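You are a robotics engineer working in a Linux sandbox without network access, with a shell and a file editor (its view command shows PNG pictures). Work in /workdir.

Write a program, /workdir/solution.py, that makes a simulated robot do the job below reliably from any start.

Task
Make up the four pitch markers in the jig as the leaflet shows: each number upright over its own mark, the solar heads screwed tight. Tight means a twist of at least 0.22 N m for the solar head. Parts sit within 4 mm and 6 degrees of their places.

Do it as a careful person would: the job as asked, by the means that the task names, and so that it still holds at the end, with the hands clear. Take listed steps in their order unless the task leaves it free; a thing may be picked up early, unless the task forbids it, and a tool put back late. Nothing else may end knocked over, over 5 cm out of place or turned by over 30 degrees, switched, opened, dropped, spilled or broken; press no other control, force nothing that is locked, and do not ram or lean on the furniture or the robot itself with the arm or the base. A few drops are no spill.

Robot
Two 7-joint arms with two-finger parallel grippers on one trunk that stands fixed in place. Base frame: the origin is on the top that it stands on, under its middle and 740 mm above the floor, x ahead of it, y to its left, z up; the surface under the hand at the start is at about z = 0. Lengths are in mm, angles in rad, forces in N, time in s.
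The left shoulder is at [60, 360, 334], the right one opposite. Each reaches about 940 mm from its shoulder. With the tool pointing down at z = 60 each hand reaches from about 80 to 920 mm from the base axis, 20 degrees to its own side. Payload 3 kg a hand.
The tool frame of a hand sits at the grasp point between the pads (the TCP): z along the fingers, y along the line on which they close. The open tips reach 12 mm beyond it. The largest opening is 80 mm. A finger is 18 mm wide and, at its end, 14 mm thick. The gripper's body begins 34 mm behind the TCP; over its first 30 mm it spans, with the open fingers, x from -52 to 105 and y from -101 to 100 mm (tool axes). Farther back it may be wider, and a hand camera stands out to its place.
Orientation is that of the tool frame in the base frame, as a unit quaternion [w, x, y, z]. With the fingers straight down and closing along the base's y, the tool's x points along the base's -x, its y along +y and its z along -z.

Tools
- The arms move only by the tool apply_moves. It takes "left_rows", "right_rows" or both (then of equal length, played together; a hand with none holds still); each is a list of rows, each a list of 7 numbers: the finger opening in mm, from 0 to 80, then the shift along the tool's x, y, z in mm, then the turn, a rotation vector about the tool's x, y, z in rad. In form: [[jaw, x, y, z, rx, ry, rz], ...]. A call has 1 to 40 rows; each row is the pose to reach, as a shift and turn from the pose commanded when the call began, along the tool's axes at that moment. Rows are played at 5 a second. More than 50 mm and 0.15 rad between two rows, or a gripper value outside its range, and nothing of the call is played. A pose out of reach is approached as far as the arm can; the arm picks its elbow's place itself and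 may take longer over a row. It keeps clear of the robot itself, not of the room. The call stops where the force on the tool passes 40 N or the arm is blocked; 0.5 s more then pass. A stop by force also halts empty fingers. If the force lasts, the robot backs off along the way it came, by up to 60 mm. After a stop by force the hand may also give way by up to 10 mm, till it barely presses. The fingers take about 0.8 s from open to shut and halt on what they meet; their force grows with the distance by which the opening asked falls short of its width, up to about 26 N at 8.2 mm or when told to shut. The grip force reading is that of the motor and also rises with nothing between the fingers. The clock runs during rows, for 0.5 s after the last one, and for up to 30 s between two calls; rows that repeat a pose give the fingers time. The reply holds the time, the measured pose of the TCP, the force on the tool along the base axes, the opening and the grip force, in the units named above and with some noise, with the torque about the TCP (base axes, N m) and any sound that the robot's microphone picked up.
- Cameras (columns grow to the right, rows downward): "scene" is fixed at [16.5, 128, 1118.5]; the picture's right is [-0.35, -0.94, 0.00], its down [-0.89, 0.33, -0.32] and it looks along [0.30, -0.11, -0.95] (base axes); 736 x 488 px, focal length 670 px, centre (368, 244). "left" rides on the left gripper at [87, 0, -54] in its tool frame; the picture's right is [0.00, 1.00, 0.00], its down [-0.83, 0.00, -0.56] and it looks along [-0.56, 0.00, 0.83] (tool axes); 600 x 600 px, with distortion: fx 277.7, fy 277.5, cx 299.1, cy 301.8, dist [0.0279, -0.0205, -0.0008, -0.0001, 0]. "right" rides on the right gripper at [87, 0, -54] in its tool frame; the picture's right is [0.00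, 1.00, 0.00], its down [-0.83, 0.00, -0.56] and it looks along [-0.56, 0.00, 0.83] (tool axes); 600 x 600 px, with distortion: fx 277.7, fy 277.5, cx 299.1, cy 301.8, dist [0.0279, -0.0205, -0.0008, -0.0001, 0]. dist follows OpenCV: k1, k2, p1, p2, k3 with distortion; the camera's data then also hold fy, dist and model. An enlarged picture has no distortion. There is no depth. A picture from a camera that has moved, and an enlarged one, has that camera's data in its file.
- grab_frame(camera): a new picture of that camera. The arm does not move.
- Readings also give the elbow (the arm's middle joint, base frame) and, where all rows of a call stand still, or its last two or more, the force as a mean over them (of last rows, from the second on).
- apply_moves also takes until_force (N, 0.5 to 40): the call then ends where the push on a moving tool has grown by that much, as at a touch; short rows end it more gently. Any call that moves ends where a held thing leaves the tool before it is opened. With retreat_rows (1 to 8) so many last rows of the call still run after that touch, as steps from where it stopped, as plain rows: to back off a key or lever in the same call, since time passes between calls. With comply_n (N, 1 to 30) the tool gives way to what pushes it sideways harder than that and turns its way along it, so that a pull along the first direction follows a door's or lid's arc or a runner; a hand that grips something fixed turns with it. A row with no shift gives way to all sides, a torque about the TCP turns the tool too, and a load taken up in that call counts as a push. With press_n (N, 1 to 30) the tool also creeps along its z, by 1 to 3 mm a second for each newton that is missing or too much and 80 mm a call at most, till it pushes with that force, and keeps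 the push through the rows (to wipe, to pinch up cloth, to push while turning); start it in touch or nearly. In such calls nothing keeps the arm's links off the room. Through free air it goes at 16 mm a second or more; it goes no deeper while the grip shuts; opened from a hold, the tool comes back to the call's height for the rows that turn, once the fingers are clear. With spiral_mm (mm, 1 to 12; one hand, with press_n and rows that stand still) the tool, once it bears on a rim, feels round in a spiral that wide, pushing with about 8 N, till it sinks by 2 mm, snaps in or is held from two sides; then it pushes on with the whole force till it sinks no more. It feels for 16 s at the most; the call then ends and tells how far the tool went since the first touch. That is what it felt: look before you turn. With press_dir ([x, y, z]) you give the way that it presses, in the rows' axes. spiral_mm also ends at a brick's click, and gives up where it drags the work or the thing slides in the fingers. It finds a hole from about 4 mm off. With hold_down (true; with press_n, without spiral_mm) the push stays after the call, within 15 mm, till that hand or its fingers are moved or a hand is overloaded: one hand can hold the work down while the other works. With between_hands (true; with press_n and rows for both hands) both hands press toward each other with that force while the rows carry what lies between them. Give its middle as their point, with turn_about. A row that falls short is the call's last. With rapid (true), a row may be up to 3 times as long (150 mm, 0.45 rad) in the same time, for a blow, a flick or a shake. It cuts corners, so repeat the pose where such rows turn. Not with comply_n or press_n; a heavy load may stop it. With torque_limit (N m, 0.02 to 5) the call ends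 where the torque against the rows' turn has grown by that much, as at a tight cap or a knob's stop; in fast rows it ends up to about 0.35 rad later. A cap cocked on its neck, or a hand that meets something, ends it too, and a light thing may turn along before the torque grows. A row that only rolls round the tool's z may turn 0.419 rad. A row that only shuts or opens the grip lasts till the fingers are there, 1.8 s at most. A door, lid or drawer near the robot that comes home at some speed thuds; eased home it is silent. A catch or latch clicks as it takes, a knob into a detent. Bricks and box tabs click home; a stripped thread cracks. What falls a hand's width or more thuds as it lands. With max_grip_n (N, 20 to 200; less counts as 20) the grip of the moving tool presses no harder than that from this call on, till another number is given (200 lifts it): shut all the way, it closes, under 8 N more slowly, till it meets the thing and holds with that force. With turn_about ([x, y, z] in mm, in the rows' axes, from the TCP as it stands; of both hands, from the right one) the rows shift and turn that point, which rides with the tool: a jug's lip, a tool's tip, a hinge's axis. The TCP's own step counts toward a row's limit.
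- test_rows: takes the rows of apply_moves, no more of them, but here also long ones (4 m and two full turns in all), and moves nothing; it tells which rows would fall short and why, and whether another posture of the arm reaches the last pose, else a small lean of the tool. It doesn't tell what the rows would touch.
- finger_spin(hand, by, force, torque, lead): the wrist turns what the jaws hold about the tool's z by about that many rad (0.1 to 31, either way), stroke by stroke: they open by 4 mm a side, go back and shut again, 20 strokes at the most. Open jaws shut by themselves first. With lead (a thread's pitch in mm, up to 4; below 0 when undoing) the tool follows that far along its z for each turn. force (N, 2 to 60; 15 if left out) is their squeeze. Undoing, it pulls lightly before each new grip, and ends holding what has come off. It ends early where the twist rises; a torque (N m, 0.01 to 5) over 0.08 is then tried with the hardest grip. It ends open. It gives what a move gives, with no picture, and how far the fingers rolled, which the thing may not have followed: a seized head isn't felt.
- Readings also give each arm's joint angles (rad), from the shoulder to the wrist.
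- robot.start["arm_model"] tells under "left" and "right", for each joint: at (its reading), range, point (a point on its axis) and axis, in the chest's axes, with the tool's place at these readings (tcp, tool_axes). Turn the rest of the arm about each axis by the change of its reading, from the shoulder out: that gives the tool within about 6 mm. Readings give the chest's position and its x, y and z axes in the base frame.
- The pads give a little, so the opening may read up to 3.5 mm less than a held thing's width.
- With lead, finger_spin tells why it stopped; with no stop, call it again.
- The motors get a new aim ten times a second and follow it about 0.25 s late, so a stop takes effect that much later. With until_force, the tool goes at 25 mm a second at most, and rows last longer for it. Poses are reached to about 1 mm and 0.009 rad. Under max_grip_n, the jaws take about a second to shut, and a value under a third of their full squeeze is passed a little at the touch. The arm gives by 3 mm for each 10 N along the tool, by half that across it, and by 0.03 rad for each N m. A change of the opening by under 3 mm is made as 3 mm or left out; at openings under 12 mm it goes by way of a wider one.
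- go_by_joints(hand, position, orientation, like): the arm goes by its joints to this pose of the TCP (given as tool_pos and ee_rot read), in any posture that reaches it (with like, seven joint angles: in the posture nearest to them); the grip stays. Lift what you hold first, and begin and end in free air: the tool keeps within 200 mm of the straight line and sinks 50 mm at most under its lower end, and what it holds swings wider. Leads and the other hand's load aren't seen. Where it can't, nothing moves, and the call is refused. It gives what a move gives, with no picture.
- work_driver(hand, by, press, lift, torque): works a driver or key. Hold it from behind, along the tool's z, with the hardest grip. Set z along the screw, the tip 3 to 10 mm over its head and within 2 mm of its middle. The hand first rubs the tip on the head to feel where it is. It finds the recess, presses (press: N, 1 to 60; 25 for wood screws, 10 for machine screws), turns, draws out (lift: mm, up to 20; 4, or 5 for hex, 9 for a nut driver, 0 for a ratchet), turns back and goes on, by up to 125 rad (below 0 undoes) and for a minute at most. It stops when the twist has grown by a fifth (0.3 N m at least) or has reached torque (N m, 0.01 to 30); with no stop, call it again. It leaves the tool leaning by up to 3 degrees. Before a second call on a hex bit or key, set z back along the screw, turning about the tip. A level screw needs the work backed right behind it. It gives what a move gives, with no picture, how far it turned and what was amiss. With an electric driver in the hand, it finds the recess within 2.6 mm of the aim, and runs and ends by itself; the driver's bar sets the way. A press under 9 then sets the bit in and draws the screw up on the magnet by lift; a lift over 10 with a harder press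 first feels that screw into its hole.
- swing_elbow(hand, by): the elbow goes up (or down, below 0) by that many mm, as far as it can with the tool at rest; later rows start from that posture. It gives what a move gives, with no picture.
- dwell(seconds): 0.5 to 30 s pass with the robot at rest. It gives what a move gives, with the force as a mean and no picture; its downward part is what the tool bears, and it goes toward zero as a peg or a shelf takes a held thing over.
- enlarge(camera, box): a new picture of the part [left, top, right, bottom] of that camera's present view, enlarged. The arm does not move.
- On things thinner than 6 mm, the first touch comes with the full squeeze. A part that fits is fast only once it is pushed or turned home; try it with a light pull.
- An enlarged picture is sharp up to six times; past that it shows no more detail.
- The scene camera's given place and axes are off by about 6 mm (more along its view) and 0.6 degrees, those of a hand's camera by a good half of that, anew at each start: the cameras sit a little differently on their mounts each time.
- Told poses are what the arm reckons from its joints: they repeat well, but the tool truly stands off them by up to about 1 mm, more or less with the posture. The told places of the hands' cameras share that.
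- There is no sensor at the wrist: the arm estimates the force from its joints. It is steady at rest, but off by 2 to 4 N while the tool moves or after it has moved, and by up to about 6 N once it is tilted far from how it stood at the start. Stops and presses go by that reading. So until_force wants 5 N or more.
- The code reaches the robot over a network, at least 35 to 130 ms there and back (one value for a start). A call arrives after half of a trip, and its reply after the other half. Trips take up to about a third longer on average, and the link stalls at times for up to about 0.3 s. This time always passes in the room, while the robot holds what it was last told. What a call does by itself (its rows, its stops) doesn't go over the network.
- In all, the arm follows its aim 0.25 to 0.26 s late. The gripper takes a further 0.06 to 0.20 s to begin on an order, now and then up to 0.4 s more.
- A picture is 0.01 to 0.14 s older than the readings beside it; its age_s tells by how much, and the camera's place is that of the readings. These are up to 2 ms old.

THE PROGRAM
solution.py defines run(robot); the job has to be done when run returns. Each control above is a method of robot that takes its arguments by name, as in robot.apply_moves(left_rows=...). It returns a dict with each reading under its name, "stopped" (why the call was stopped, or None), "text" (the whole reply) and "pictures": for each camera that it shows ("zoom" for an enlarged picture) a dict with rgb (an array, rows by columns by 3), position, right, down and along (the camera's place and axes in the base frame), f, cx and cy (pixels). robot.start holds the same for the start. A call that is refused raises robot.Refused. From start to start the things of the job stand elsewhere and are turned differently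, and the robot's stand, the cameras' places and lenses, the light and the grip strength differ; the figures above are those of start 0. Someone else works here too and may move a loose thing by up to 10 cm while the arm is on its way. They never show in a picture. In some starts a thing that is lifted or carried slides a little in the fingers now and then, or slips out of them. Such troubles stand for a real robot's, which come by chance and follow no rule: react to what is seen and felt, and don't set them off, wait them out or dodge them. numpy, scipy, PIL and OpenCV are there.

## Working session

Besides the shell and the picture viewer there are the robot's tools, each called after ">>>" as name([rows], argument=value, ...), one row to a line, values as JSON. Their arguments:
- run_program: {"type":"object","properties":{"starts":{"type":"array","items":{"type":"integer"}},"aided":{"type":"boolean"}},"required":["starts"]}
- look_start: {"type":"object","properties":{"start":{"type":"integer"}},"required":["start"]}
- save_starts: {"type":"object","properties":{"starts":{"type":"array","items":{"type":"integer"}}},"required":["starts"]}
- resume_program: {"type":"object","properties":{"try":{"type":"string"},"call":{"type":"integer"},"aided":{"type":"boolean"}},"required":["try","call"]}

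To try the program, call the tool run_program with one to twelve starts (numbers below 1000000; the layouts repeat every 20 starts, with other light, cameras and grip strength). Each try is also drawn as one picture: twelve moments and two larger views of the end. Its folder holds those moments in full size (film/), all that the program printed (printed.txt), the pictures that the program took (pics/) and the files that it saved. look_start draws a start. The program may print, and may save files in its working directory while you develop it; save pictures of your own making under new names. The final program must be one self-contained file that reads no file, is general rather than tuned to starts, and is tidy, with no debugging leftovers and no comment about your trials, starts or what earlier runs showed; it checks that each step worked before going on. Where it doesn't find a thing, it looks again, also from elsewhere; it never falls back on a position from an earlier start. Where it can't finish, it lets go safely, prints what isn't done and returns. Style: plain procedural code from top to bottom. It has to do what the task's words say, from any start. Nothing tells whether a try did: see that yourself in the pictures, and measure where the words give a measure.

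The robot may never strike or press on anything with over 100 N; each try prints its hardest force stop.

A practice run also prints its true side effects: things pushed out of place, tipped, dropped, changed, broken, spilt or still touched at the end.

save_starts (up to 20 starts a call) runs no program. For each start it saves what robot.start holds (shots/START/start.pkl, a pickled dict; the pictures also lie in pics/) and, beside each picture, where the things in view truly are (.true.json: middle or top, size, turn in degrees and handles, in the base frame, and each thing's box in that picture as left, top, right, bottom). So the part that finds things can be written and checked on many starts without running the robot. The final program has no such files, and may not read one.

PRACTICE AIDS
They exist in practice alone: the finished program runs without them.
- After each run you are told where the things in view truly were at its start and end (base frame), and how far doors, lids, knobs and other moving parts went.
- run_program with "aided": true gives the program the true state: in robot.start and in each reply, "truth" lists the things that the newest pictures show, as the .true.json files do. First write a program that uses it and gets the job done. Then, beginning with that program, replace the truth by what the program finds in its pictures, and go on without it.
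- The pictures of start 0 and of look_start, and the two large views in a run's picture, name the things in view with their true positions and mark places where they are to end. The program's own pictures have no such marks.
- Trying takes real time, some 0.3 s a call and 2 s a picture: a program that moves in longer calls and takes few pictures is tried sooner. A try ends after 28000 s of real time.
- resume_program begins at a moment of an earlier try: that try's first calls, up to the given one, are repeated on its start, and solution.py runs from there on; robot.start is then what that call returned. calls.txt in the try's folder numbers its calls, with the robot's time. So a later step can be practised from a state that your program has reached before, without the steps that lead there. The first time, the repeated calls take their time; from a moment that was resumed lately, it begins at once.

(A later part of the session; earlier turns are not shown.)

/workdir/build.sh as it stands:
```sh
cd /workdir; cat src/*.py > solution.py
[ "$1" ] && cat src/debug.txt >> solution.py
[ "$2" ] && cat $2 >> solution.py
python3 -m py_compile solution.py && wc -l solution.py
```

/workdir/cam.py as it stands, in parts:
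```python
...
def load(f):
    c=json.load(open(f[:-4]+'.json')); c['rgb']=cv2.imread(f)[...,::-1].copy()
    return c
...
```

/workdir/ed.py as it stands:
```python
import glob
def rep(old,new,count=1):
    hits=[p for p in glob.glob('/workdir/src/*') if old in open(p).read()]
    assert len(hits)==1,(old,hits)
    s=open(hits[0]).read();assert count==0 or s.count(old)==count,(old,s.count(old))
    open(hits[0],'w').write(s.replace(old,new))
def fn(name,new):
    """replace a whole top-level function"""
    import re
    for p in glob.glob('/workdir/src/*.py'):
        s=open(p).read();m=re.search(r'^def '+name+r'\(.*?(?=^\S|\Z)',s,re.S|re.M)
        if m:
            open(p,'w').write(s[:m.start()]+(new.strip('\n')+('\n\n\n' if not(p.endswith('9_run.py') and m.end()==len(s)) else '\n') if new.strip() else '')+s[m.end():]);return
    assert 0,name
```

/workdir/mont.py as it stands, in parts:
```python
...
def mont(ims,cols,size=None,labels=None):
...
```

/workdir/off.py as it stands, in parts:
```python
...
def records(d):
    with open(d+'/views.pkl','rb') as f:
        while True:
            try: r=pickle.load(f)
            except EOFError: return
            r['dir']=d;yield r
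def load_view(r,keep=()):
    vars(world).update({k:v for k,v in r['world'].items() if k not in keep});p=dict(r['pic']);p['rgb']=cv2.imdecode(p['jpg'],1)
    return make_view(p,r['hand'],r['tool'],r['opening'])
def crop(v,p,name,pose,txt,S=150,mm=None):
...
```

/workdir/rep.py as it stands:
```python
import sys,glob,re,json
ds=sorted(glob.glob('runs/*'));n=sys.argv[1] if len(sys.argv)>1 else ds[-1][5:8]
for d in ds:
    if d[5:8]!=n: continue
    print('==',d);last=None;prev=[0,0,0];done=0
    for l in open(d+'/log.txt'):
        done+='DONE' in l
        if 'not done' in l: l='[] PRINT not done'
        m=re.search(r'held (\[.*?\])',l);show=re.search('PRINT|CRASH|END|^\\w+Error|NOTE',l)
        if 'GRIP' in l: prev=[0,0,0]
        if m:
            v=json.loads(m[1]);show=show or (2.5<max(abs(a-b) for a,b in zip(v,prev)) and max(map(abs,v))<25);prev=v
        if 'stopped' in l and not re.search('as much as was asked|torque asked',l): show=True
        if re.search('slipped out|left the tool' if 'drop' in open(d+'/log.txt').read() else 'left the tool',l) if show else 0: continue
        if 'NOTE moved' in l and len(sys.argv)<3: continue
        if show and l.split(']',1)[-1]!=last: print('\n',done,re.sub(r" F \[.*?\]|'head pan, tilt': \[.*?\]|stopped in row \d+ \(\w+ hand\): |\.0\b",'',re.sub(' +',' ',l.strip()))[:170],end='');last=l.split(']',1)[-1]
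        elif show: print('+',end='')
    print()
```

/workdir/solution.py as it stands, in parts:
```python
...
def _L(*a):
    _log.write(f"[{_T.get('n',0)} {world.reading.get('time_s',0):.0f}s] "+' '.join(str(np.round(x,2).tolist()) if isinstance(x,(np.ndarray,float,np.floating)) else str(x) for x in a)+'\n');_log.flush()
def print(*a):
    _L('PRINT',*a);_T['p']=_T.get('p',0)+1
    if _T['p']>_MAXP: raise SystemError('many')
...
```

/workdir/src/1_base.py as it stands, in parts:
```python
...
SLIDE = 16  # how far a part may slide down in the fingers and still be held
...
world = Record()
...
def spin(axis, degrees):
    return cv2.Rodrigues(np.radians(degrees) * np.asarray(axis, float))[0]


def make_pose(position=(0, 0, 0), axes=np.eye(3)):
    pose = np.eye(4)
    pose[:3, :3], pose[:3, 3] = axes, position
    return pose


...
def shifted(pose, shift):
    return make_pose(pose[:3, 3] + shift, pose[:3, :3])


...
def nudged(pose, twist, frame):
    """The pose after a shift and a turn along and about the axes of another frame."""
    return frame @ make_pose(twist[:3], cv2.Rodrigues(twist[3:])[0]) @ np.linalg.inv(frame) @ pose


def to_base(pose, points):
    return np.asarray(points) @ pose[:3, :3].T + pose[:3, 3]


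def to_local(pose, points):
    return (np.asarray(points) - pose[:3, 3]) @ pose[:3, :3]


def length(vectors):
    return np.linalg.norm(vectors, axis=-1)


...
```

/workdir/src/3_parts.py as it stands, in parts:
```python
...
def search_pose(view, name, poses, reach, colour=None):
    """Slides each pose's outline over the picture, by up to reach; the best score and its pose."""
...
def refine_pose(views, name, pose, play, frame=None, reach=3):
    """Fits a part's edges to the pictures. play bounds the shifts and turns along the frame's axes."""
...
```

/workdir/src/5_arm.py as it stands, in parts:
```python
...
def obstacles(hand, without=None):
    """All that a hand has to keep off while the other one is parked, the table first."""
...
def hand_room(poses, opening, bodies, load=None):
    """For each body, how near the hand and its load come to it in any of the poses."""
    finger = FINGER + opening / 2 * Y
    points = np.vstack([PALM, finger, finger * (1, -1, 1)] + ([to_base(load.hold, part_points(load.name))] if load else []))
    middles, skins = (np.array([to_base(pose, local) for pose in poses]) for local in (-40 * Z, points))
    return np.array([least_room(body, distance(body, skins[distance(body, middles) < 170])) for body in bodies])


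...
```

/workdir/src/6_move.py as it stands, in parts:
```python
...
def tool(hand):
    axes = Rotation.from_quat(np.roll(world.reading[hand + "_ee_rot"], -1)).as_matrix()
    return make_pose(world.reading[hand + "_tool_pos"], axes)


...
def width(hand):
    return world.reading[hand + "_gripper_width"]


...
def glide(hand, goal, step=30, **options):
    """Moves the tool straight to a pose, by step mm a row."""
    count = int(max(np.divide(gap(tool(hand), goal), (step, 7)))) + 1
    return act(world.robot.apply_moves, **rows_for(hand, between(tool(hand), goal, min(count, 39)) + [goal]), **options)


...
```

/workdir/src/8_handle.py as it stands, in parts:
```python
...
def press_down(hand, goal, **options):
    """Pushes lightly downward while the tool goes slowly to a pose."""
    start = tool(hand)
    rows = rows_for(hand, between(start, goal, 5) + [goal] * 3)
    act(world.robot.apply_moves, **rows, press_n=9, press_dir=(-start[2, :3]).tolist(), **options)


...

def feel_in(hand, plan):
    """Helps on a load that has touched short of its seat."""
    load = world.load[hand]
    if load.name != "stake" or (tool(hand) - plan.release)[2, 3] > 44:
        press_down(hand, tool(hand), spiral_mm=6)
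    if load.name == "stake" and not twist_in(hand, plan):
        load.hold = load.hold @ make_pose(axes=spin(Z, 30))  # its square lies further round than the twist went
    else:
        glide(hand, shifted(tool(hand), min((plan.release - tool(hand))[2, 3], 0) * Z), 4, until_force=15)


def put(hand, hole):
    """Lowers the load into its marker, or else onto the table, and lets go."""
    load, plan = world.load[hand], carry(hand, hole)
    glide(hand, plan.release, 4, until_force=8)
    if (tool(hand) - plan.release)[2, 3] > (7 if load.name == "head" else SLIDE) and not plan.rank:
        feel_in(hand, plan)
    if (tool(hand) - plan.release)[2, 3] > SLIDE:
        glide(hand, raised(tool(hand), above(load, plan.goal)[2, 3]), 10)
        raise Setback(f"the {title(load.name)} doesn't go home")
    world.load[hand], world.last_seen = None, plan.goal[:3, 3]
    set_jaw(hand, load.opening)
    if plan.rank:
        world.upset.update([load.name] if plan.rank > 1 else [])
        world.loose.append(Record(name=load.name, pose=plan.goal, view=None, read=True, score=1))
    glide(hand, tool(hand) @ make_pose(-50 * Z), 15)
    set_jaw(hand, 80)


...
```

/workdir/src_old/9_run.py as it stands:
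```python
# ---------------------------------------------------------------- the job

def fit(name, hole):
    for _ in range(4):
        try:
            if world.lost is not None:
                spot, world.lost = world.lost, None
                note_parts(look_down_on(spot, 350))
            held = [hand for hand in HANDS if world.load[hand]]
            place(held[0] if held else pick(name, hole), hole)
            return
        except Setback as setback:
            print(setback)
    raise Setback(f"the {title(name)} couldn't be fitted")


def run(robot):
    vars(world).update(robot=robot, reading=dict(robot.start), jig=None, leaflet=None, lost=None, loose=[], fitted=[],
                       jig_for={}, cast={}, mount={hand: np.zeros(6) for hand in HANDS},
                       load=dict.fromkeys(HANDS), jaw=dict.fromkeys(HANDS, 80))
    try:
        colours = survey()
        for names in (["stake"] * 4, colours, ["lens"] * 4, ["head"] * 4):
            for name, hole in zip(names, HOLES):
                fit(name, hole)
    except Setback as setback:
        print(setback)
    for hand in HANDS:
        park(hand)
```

>>> run_program(starts=[37], aided=true)

```text
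start 37: the program ran to its end; ended at 891 s after 458 calls; force stops 0; side effects: none; picture: runs/031_start37/film.png
truly, at the start (base frame, mm): marker stake middle [440.0, 230.0, 28.0], turned -112.0 degrees; green number sleeve middle [298.0, -357.0, 25.0], turned 107.0 degrees; marker lens middle [428.0, -584.0, 14.0], turned 30.0 degrees; marker stake middle [422.0, 183.0, 28.0], turned -112.0 degrees; blue number sleeve middle [481.0, -353.0, 25.0], turned 32.0 degrees; marker lens middle [300.0, -530.0, 14.0], turned -118.0 degrees; marker stake middle [403.0, 137.0, 28.0], turned -112.0 degrees; red number sleeve middle [182.0, -356.0, 25.0], turned -145.0 degrees; marker lens middle [205.0, -487.0, 14.0], turned -2.0 degrees; marker stake middle [385.0, 90.0, 28.0], turned -112.0 degrees; yellow number sleeve middle [243.0, 11.0, 25.0], turned 167.0 degrees; marker lens middle [628.0, -432.0, 14.0], turned -81.0 degrees; solar head middle [176.0, -622.0, 9.0], turned 82.0 degrees; solar head middle [395.0, -507.0, 9.0], turned 22.0 degrees; solar head middle [603.0, -581.0, 9.0], turned -83.0 degrees; solar head middle [523.0, -487.0, 9.0], turned 46.0 degrees
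truly, at the end (base frame, mm): marker stake middle [364.0, -728.0, 16.0], turned -128.0 degrees; green number sleeve middle [614.0, 279.0, 25.0], turned -60.0 degrees; marker lens middle [428.0, -584.0, 14.0], turned 30.0 degrees; marker stake middle [374.0, -265.0, 73.0], turned 90.0 degrees; blue number sleeve middle [481.0, -353.0, 25.0], turned 32.0 degrees; marker lens middle [300.0, -530.0, 14.0], turned -118.0 degrees; marker stake middle [374.0, -175.0, 73.0], turned -90.0 degrees; red number sleeve middle [173.0, -121.0, 25.0], turned -119.0 degrees; marker lens middle [205.0, -487.0, 14.0], turned -2.0 degrees; marker stake middle [374.0, -85.0, 73.0], turned 180.0 degrees; yellow number sleeve middle [243.0, 11.0, 25.0], turned 167.0 degrees; marker lens middle [628.0, -432.0, 14.0], turned -81.0 degrees; solar head middle [176.0, -622.0, 9.0], turned 82.0 degrees; solar head middle [395.0, -507.0, 9.0], turned 22.0 degrees; solar head middle [603.0, -581.0, 9.0], turned -83.0 degrees; solar head middle [523.0, -487.0, 9.0], turned 46.0 degrees
```

```bash
cd /workdir && python3 rep.py 031 x
```

```text
== runs/031_start37

 0 [70 138s] NOTE moved green number sleeve [614, 279, 25] 0
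 0 [90 185s] NOTE moved red number sleeve [173, -121, 25] 0
 1 [122 247s] NOTE drop stake [420, -29, 259]
 1 [125 252s] NOTE moved marker stake [215, -153, 16] 98
 3 [196 397s] NOTE drop stake [518, 133, 218]
 3 [199 400s] NOTE moved marker stake [524, 213, 19] 101
 3 [216 436s] apply pick/arrive/glide r [540.9, 212.6, 66] w 14.6 held [5, 0.4, -3.4] tilt 101/98 yaw -21
 3 [236 480s] PRINT the stake doesn't go home+++++++++++
 3 [] PRINT not done++++++++++++
 3 [454 882s] NOTE moved marker stake [364, -727, 16] 98
 3 [458 891s] END 110
```

View /workdir/runs/031_start37/film.png

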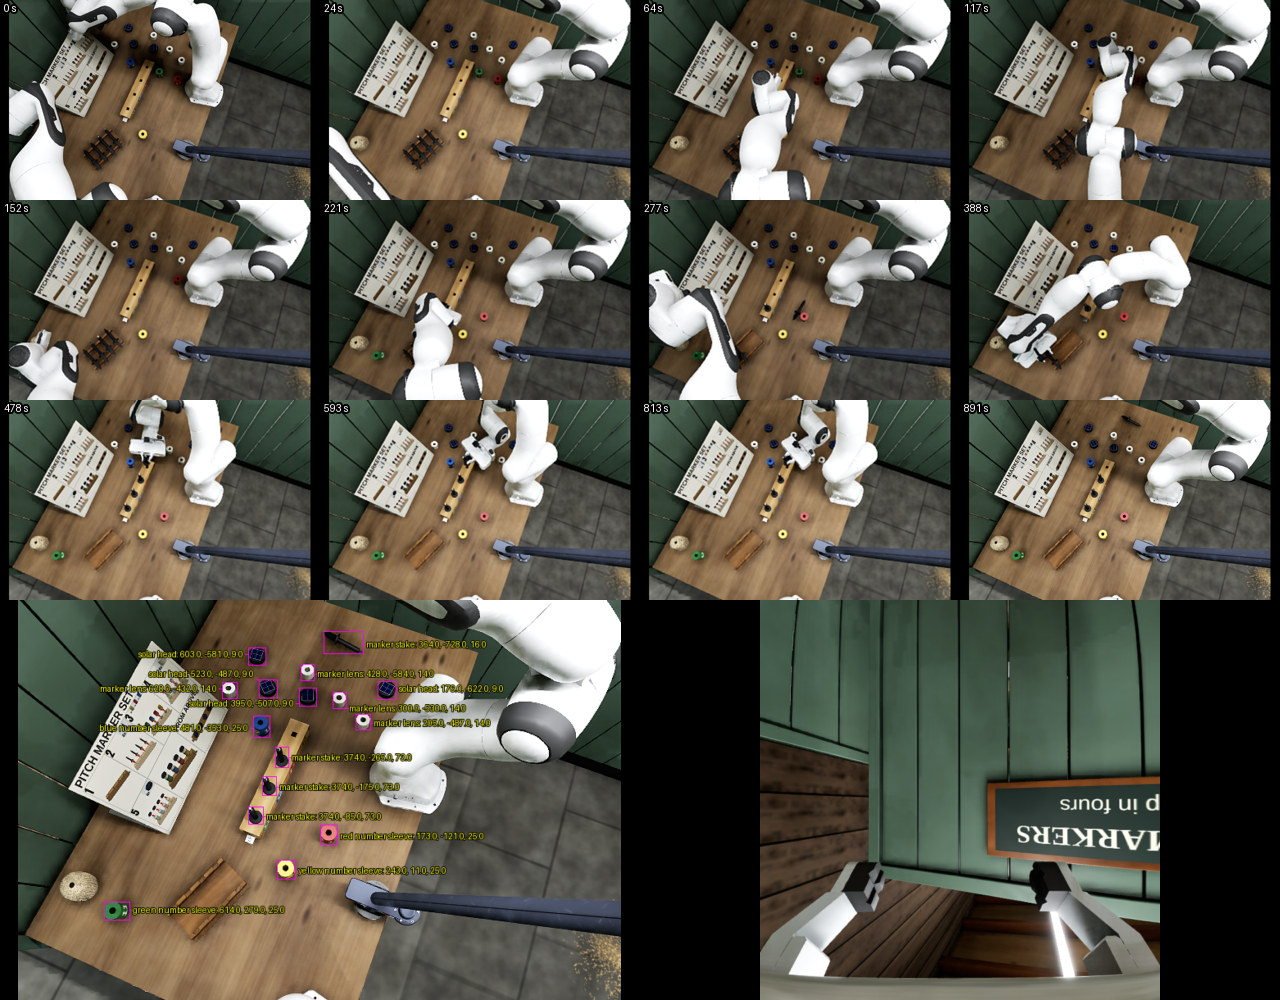

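```bash
cd /workdir; awk -F'[][ ]' '$2>=196 && $2<=275' runs/031_start37/log.txt | cut -c1-260 | sed 's/apply //; s/put\///' | head -90
```

```text
[196 397s] NOTE drop stake [518.0, 133.0, 218.0]
[198 397s]   go_by carry/travel/go_to/turn_joints/turn_joints r [518.4, 133.0, 217.5] F [-2.4, 0.6, 1.6] w 0.0 held [-151.5, 16.6, 146.7] tilt 101/88 yaw -21 
[198 400s] PRINT the stake slipped out of the fingers
[198 400s] STEP stake -135
[199 400s] NOTE moved marker stake [524.0, 213.0, 19.0] 101
[199 400s]   go_by _down_on/look_from/travel/park/go_to/turn_joints/turn_joints r [643.3, -197.1, 516.2] F [-0.1, -0.3, 0.1] w 0.0  
[200 403s]   go_by _down_on/look_from/travel/park/go_to/turn_joints/turn_joints r [451.0, -469.8, 753.8] F [-0.9, 1.7, -0.5] w 0.0  
[201 406s]   go_by /look_down_on/look_from/travel/go_to/turn_joints/turn_joints l [574.6, 320.9, 517.1] F [0.7, 1.6, 1.6] w 80.1  
[202 408s]   go_by /look_down_on/look_from/travel/go_to/turn_joints/turn_joints l [517.3, 139.2, 289.3] F [1.4, 0.0, 1.1] w 80.1  
[204 411s]   SEE red:1.25/1.0 yellow:1.23/1.2 stake:0.96/3.1
[204 411s] STEP stake -135
[204 411s] GRIP stake [525.46, 213.08, 16.3] [0.99, -0.04, -0.14] ('right', -182, -0.14, 30, 21.2) 2.33
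[205 411s]   go_by pick/approach/travel/park/go_to/turn_joints/turn_joints l [574.5, 321.5, 517.1] F [-0.5, 1.3, 0.4] w 80.1  
[206 416s]   go_by pick/approach/travel/park/go_to/turn_joints/turn_joints l [450.3, 470.2, 754.5] F [1.2, 2.4, 2.1] w 80.1  
[207 419s]   go_by pick/approach/travel/go_to/turn_joints/turn_joints r [683.0, -170.0, 557.6] F [0.5, 0.1, -1.0] w 0.0  
[208 422s]   go_by pick/approach/travel/go_to/turn_joints/turn_joints r [547.1, 211.4, 200.5] F [-2.2, 0.8, 1.3] w 0.0  
[209 425s]   pick/approach/travel/go_to/arrive/glide r [548.0, 213.4, 85.7] F [-2.3, 1.1, 0.6] w 0.0  
[210 427s]   pick/approach/set_jaw r [548.1, 213.5, 85.8] F [-2.2, 1.0, 0.5] w 79.9  
[212 430s]   SEE green:1.10/0.3 stake:0.82/6.1
[212 430s] GRIP stake [518.56, 212.88, 16.3] [0.99, -0.03, -0.14] ('right', -182, -0.14, 30, 19.7) 0.17
[213 430s]   pick/arrive/glide r [540.5, 212.1, 47.6] F [-0.9, 0.4, -0.9] w 30.4  
[214 432s]   pick/arrive/glide r [540.9, 211.8, 16.8] F [-1.7, -0.1, 1.7] w 30.4  
[215 435s]   pick/set_jaw r [540.9, 211.9, 16.8] F [-1.6, 0.3, 1.7] w 14.6  
[216 436s]   pick/arrive/glide r [540.9, 212.6, 66.0] F [-1.0, 1.4, 0.6] w 14.6 held [5.0, 0.4, -3.4] tilt 101/98 yaw -21 
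[217 438s]   carry/travel/go_to/glide r [540.3, 212.1, 317.2] F [-1.4, -0.2, -2.2] w 14.6 held [4.5, -0.1, -4.1] tilt 101/98 yaw -21 
[218 441s]   go_by carry/travel/go_to/turn_joints/turn_joints r [554.3, -192.8, 309.4] F [-2.2, -0.8, 2.2] w 14.6 held [4.6, 1.1, -3.8] tilt 89/87 yaw -40 
[219 444s]   go_by carry/travel/go_to/turn_joints/turn_joints r [374.7, -358.3, 340.1] F [-0.7, -0.6, 0.4] w 14.6 held [5.0, 0.6, -3.3] tilt 3/0 yaw -86 
[220 447s]   carry/travel/go_to/arrive/glide r [374.2, -359.5, 157.7] F [-0.7, -1.0, 2.5] w 14.6 held [5.4, 1.2, -3.1] tilt 3/0 yaw -86 
[223 450s]   glide r [374.0, -359.1, 137.5] F [-0.8, -1.5, -0.5] w 14.6 held [5.6, 1.4, -3.5] tilt 4/0 yaw -86 {'stopped': 'stopped in row 7 (right hand): the force on the tool changed by as much as was asked; the ', 'stopped in row 7 (right hand)': 
[224 452s]   feel_in/twist_in/press_down r [374.2, -359.1, 137.5] F [-1.4, -1.8, 7.9] w 14.6 held [5.6, 1.2, -3.5] tilt 4/0 yaw -86 
[225 455s]   feel_in/twist_in/press_down r [374.5, -358.8, 137.5] F [-1.7, -1.3, 6.4] w 14.6 held [5.6, 0.8, -3.9] tilt 4/0 yaw -79 
[226 457s]   feel_in/twist_in/press_down r [374.8, -359.0, 137.8] F [-2.6, -0.9, 9.0] w 14.6 held [5.3, 0.5, -3.7] tilt 4/0 yaw -71 
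[227 459s]   feel_in/twist_in/press_down r [374.4, -359.2, 137.7] F [-1.1, -1.4, 10.2] w 14.6 held [5.4, 1.1, -3.5] tilt 4/1 yaw -86 
[228 461s]   feel_in/twist_in/press_down r [373.8, -358.9, 137.5] F [0.4, -1.3, 9.0] w 14.6 held [5.6, 0.5, -3.8] tilt 3/0 yaw -93 
[229 463s]   feel_in/twist_in/press_down r [373.2, -359.0, 137.5] F [0.2, -0.7, 8.4] w 14.6 held [5.6, 1.1, -3.4] tilt 4/0 yaw -101 
[230 465s]   feel_in/twist_in/press_down r [373.7, -359.5, 137.5] F [0.4, -0.9, 10.3] w 14.6 held [5.6, 0.9, -3.1] tilt 4/1 yaw -86 
[231 468s]   feel_in/twist_in/press_down r [374.6, -359.0, 137.4] F [-1.1, -1.3, 4.5] w 14.6 held [5.7, 0.7, -3.7] tilt 4/0 yaw -71 
[232 470s]   feel_in/twist_in/press_down r [374.1, -359.0, 137.4] F [-0.9, -1.5, 9.5] w 14.6 held [5.7, 1.3, -3.6] tilt 4/0 yaw -85 
[233 472s]   feel_in/twist_in/press_down r [373.6, -359.2, 137.5] F [0.3, 0.7, 9.0] w 14.6 held [5.6, 0.7, -3.4] tilt 3/0 yaw -101 
[234 474s]   feel_in/twist_in/press_down r [373.7, -359.3, 137.4] F [-1.9, -2.2, 10.2] w 14.6 held [5.7, 0.8, -3.4] tilt 4/1 yaw -86 
[235 476s]   feel_in/twist_in/press_down r [374.8, -358.9, 137.4] F [-3.7, -2.1, 6.5] w 14.6 held [5.7, 0.6, -3.8] tilt 4/0 yaw -71 
[236 478s]   glide r [374.8, -358.4, 156.4] F [-1.8, -0.1, 1.3] w 14.6 held [5.7, 0.7, -3.3] tilt 4/0 yaw -71 
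[236 480s] PRINT the stake doesn't go home
[236 480s] STEP stake -135
[237 480s]   carry/travel/go_to/glide r [373.9, -358.1, 200.1] F [-1.2, -0.8, 0.3] w 14.6 held [6.0, 0.5, -3.5] tilt 4/0 yaw -71 
[238 481s]   go_by carry/travel/go_to/turn_joints r [377.0, -356.9, 200.3] F [-2.7, 1.4, 1.3] w 14.6 held [5.8, 0.2, -3.6] tilt 4/0 yaw -25 
[239 483s]   carry/travel/go_to/arrive/glide r [377.3, -355.9, 157.6] F [-2.1, -1.3, 2.8] w 14.6 held [5.5, 0.1, -3.5] tilt 3/0 yaw -25 
[242 485s]   carry/settle/arrive/glide r [377.5, -357.0, 157.7] F [-1.6, -0.4, 3.7] w 14.6 held [5.4, 0.5, -4.1] tilt 3/0 yaw -25 
[243 486s]   glide r [378.0, -357.0, 137.2] F [-2.3, 0.3, 4.7] w 14.6 held [5.9, 1.2, -3.2] tilt 4/0 yaw -25 {'stopped': 'stopped in row 8 (right hand): the force on the tool changed by as much as was asked; the ', 'stopped in row 8 (right hand)': 't
[244 488s]   feel_in/twist_in/press_down r [378.0, -357.0, 137.2] F [-2.5, 0.2, 8.0] w 14.6 held [5.9, 1.3, -3.1] tilt 4/0 yaw -25 
[245 490s]   feel_in/twist_in/press_down r [377.7, -356.8, 137.2] F [-2.4, 0.7, 6.4] w 14.6 held [5.9, 1.3, -3.5] tilt 4/0 yaw -18 
[246 493s]   feel_in/twist_in/press_down r [377.7, -356.0, 137.3] F [-3.7, -0.9, 7.8] w 14.6 held [5.8, 0.4, -3.9] tilt 4/0 yaw -10 
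[247 495s]   feel_in/twist_in/press_down r [378.3, -356.4, 137.4] F [-2.8, 0.8, 7.5] w 14.6 held [5.7, 0.5, -3.3] tilt 3/0 yaw -25 
[248 497s]   feel_in/twist_in/press_down r [378.0, -357.5, 137.5] F [-2.5, -0.9, 7.1] w 14.6 held [5.6, 0.8, -3.3] tilt 4/0 yaw -32 
[249 499s]   feel_in/twist_in/press_down r [377.2, -357.6, 137.3] F [-1.0, 0.0, 7.6] w 14.6 held [5.8, 1.4, -3.8] tilt 3/0 yaw -40 
[250 501s]   feel_in/twist_in/press_down r [378.1, -357.6, 137.4] F [-3.1, 1.0, 9.2] w 14.6 held [5.7, 0.9, -3.1] tilt 4/1 yaw -25 
[251 504s]   feel_in/twist_in/press_down r [378.3, -356.2, 137.5] F [-3.2, 0.6, 9.5] w 14.6 held [5.6, 0.4, -3.4] tilt 3/0 yaw -10 
[252 506s]   feel_in/twist_in/press_down r [377.8, -356.3, 137.4] F [-3.2, 0.9, 9.5] w 14.6 held [5.7, 0.8, -3.7] tilt 4/0 yaw -25 
[253 508s]   feel_in/twist_in/press_down r [377.4, -357.9, 137.2] F [-2.4, 0.3, 8.2] w 14.6 held [5.9, 1.4, -3.5] tilt 3/0 yaw -40 
[254 510s]   feel_in/twist_in/press_down r [378.2, -357.7, 137.4] F [-3.3, 0.0, 6.2] w 14.6 held [5.7, 1.0, -3.1] tilt 4/1 yaw -25 
[255 512s]   feel_in/twist_in/press_down r [378.7, -356.0, 137.4] F [-2.7, 0.9, 8.3] w 14.6 held [5.7, 1.4, -3.7] tilt 4/0 yaw -10 
[256 514s]   glide r [378.5, -356.1, 156.3] F [-2.9, -0.2, 2.4] w 14.6 held [5.8, 1.3, -2.9] tilt 4/0 yaw -10 
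[256 516s] PRINT the stake doesn't go home
[256 516s] STEP stake -135
[257 516s]   carry/travel/go_to/glide r [378.0, -355.5, 200.5] F [-2.6, 1.0, 1.7] w 14.6 held [5.6, 0.8, -3.5] tilt 4/0 yaw -10 
[258 517s]   go_by carry/travel/go_to/turn_joints r [376.0, -357.7, 200.5] F [-2.9, -0.5, 1.5] w 14.6 held [5.6, 0.7, -3.0] tilt 3/0 yaw -55 
[259 519s]   carry/travel/go_to/arrive/glide r [376.0, -358.3, 157.7] F [-2.9, -0.7, 3.0] w 14.6 held [5.4, 0.4, -3.3] tilt 4/0 yaw -55 
[262 521s]   glide r [376.2, -358.1, 137.2] F [-2.4, -0.8, 3.2] w 14.6 held [5.9, 1.5, -3.1] tilt 4/0 yaw -55 {'stopped': 'stopped in row 7 (right hand): the force on the tool changed by as much as was asked; the ', 'stopped in row 7 (right hand)': '
[263 523s]   feel_in/twist_in/press_down r [376.4, -358.0, 137.2] F [-3.2, -1.2, 11.4] w 14.6 held [5.9, 1.3, -3.0] tilt 4/0 yaw -55 
[264 525s]   feel_in/twist_in/press_down r [376.3, -358.4, 137.3] F [-3.8, -1.3, 8.0] w 14.6 held [5.8, 1.1, -3.8] tilt 4/0 yaw -48 
[265 528s]   feel_in/twist_in/press_down r [376.4, -357.9, 137.2] F [-3.7, -0.6, 8.4] w 14.6 held [5.8, 0.6, -4.1] tilt 4/0 yaw -39 
[266 530s]   feel_in/twist_in/press_down r [376.5, -356.7, 137.0] F [-2.4, -0.1, 6.6] w 14.6 held [6.1, 1.1, -3.3] tilt 4/0 yaw -54 
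[267 532s]   feel_in/twist_in/press_down r [376.2, -358.6, 137.3] F [0.4, 0.2, 7.2] w 14.6 held [5.7, 1.2, -3.5] tilt 3/1 yaw -62 
[268 534s]   feel_in/twist_in/press_down r [375.4, -359.0, 137.3] F [0.3, -0.4, 6.8] w 14.6 held [5.8, 1.1, -2.8] tilt 4/0 yaw -69 
[269 536s]   feel_in/twist_in/press_down r [376.3, -358.4, 137.3] F [-2.5, -1.6, 7.6] w 14.6 held [5.8, 0.3, -3.1] tilt 3/0 yaw -55 
[270 538s]   feel_in/twist_in/press_down r [376.6, -357.9, 137.2] F [-2.2, 1.8, 7.1] w 14.6 held [5.9, 1.1, -3.2] tilt 4/1 yaw -39 
[271 541s]   feel_in/twist_in/press_down r [376.3, -356.9, 136.9] F [-2.6, -0.8, 7.7] w 14.6 held [6.2, 1.4, -3.3] tilt 3/0 yaw -54 
[272 543s]   feel_in/twist_in/press_down r [375.6, -358.5, 137.3] F [-0.4, -1.9, 6.7] w 14.6 held [5.8, 0.7, -3.2] tilt 4/1 yaw -69 
[273 545s]   feel_in/twist_in/press_down r [376.3, -358.7, 137.0] F [-4.7, -1.0, 7.2] w 14.6 held [6.1, 1.3, -3.4] tilt 4/0 yaw -55 
[274 547s]   feel_in/twist_in/press_down r [376.3, -358.1, 137.1] F [-2.1, -0.4, 7.8] w 14.6 held [5.9, 1.4, -3.4] tilt 4/1 yaw -39 
[275 549s]   glide r [376.5, -357.6, 156.5] F [-2.8, -1.6, 1.4] w 14.6 held [5.5, 0.9, -3.6] tilt 4/1 yaw -39 
[275 551s] PRINT the stake doesn't go home
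[275 551s] STEP stake -135
```

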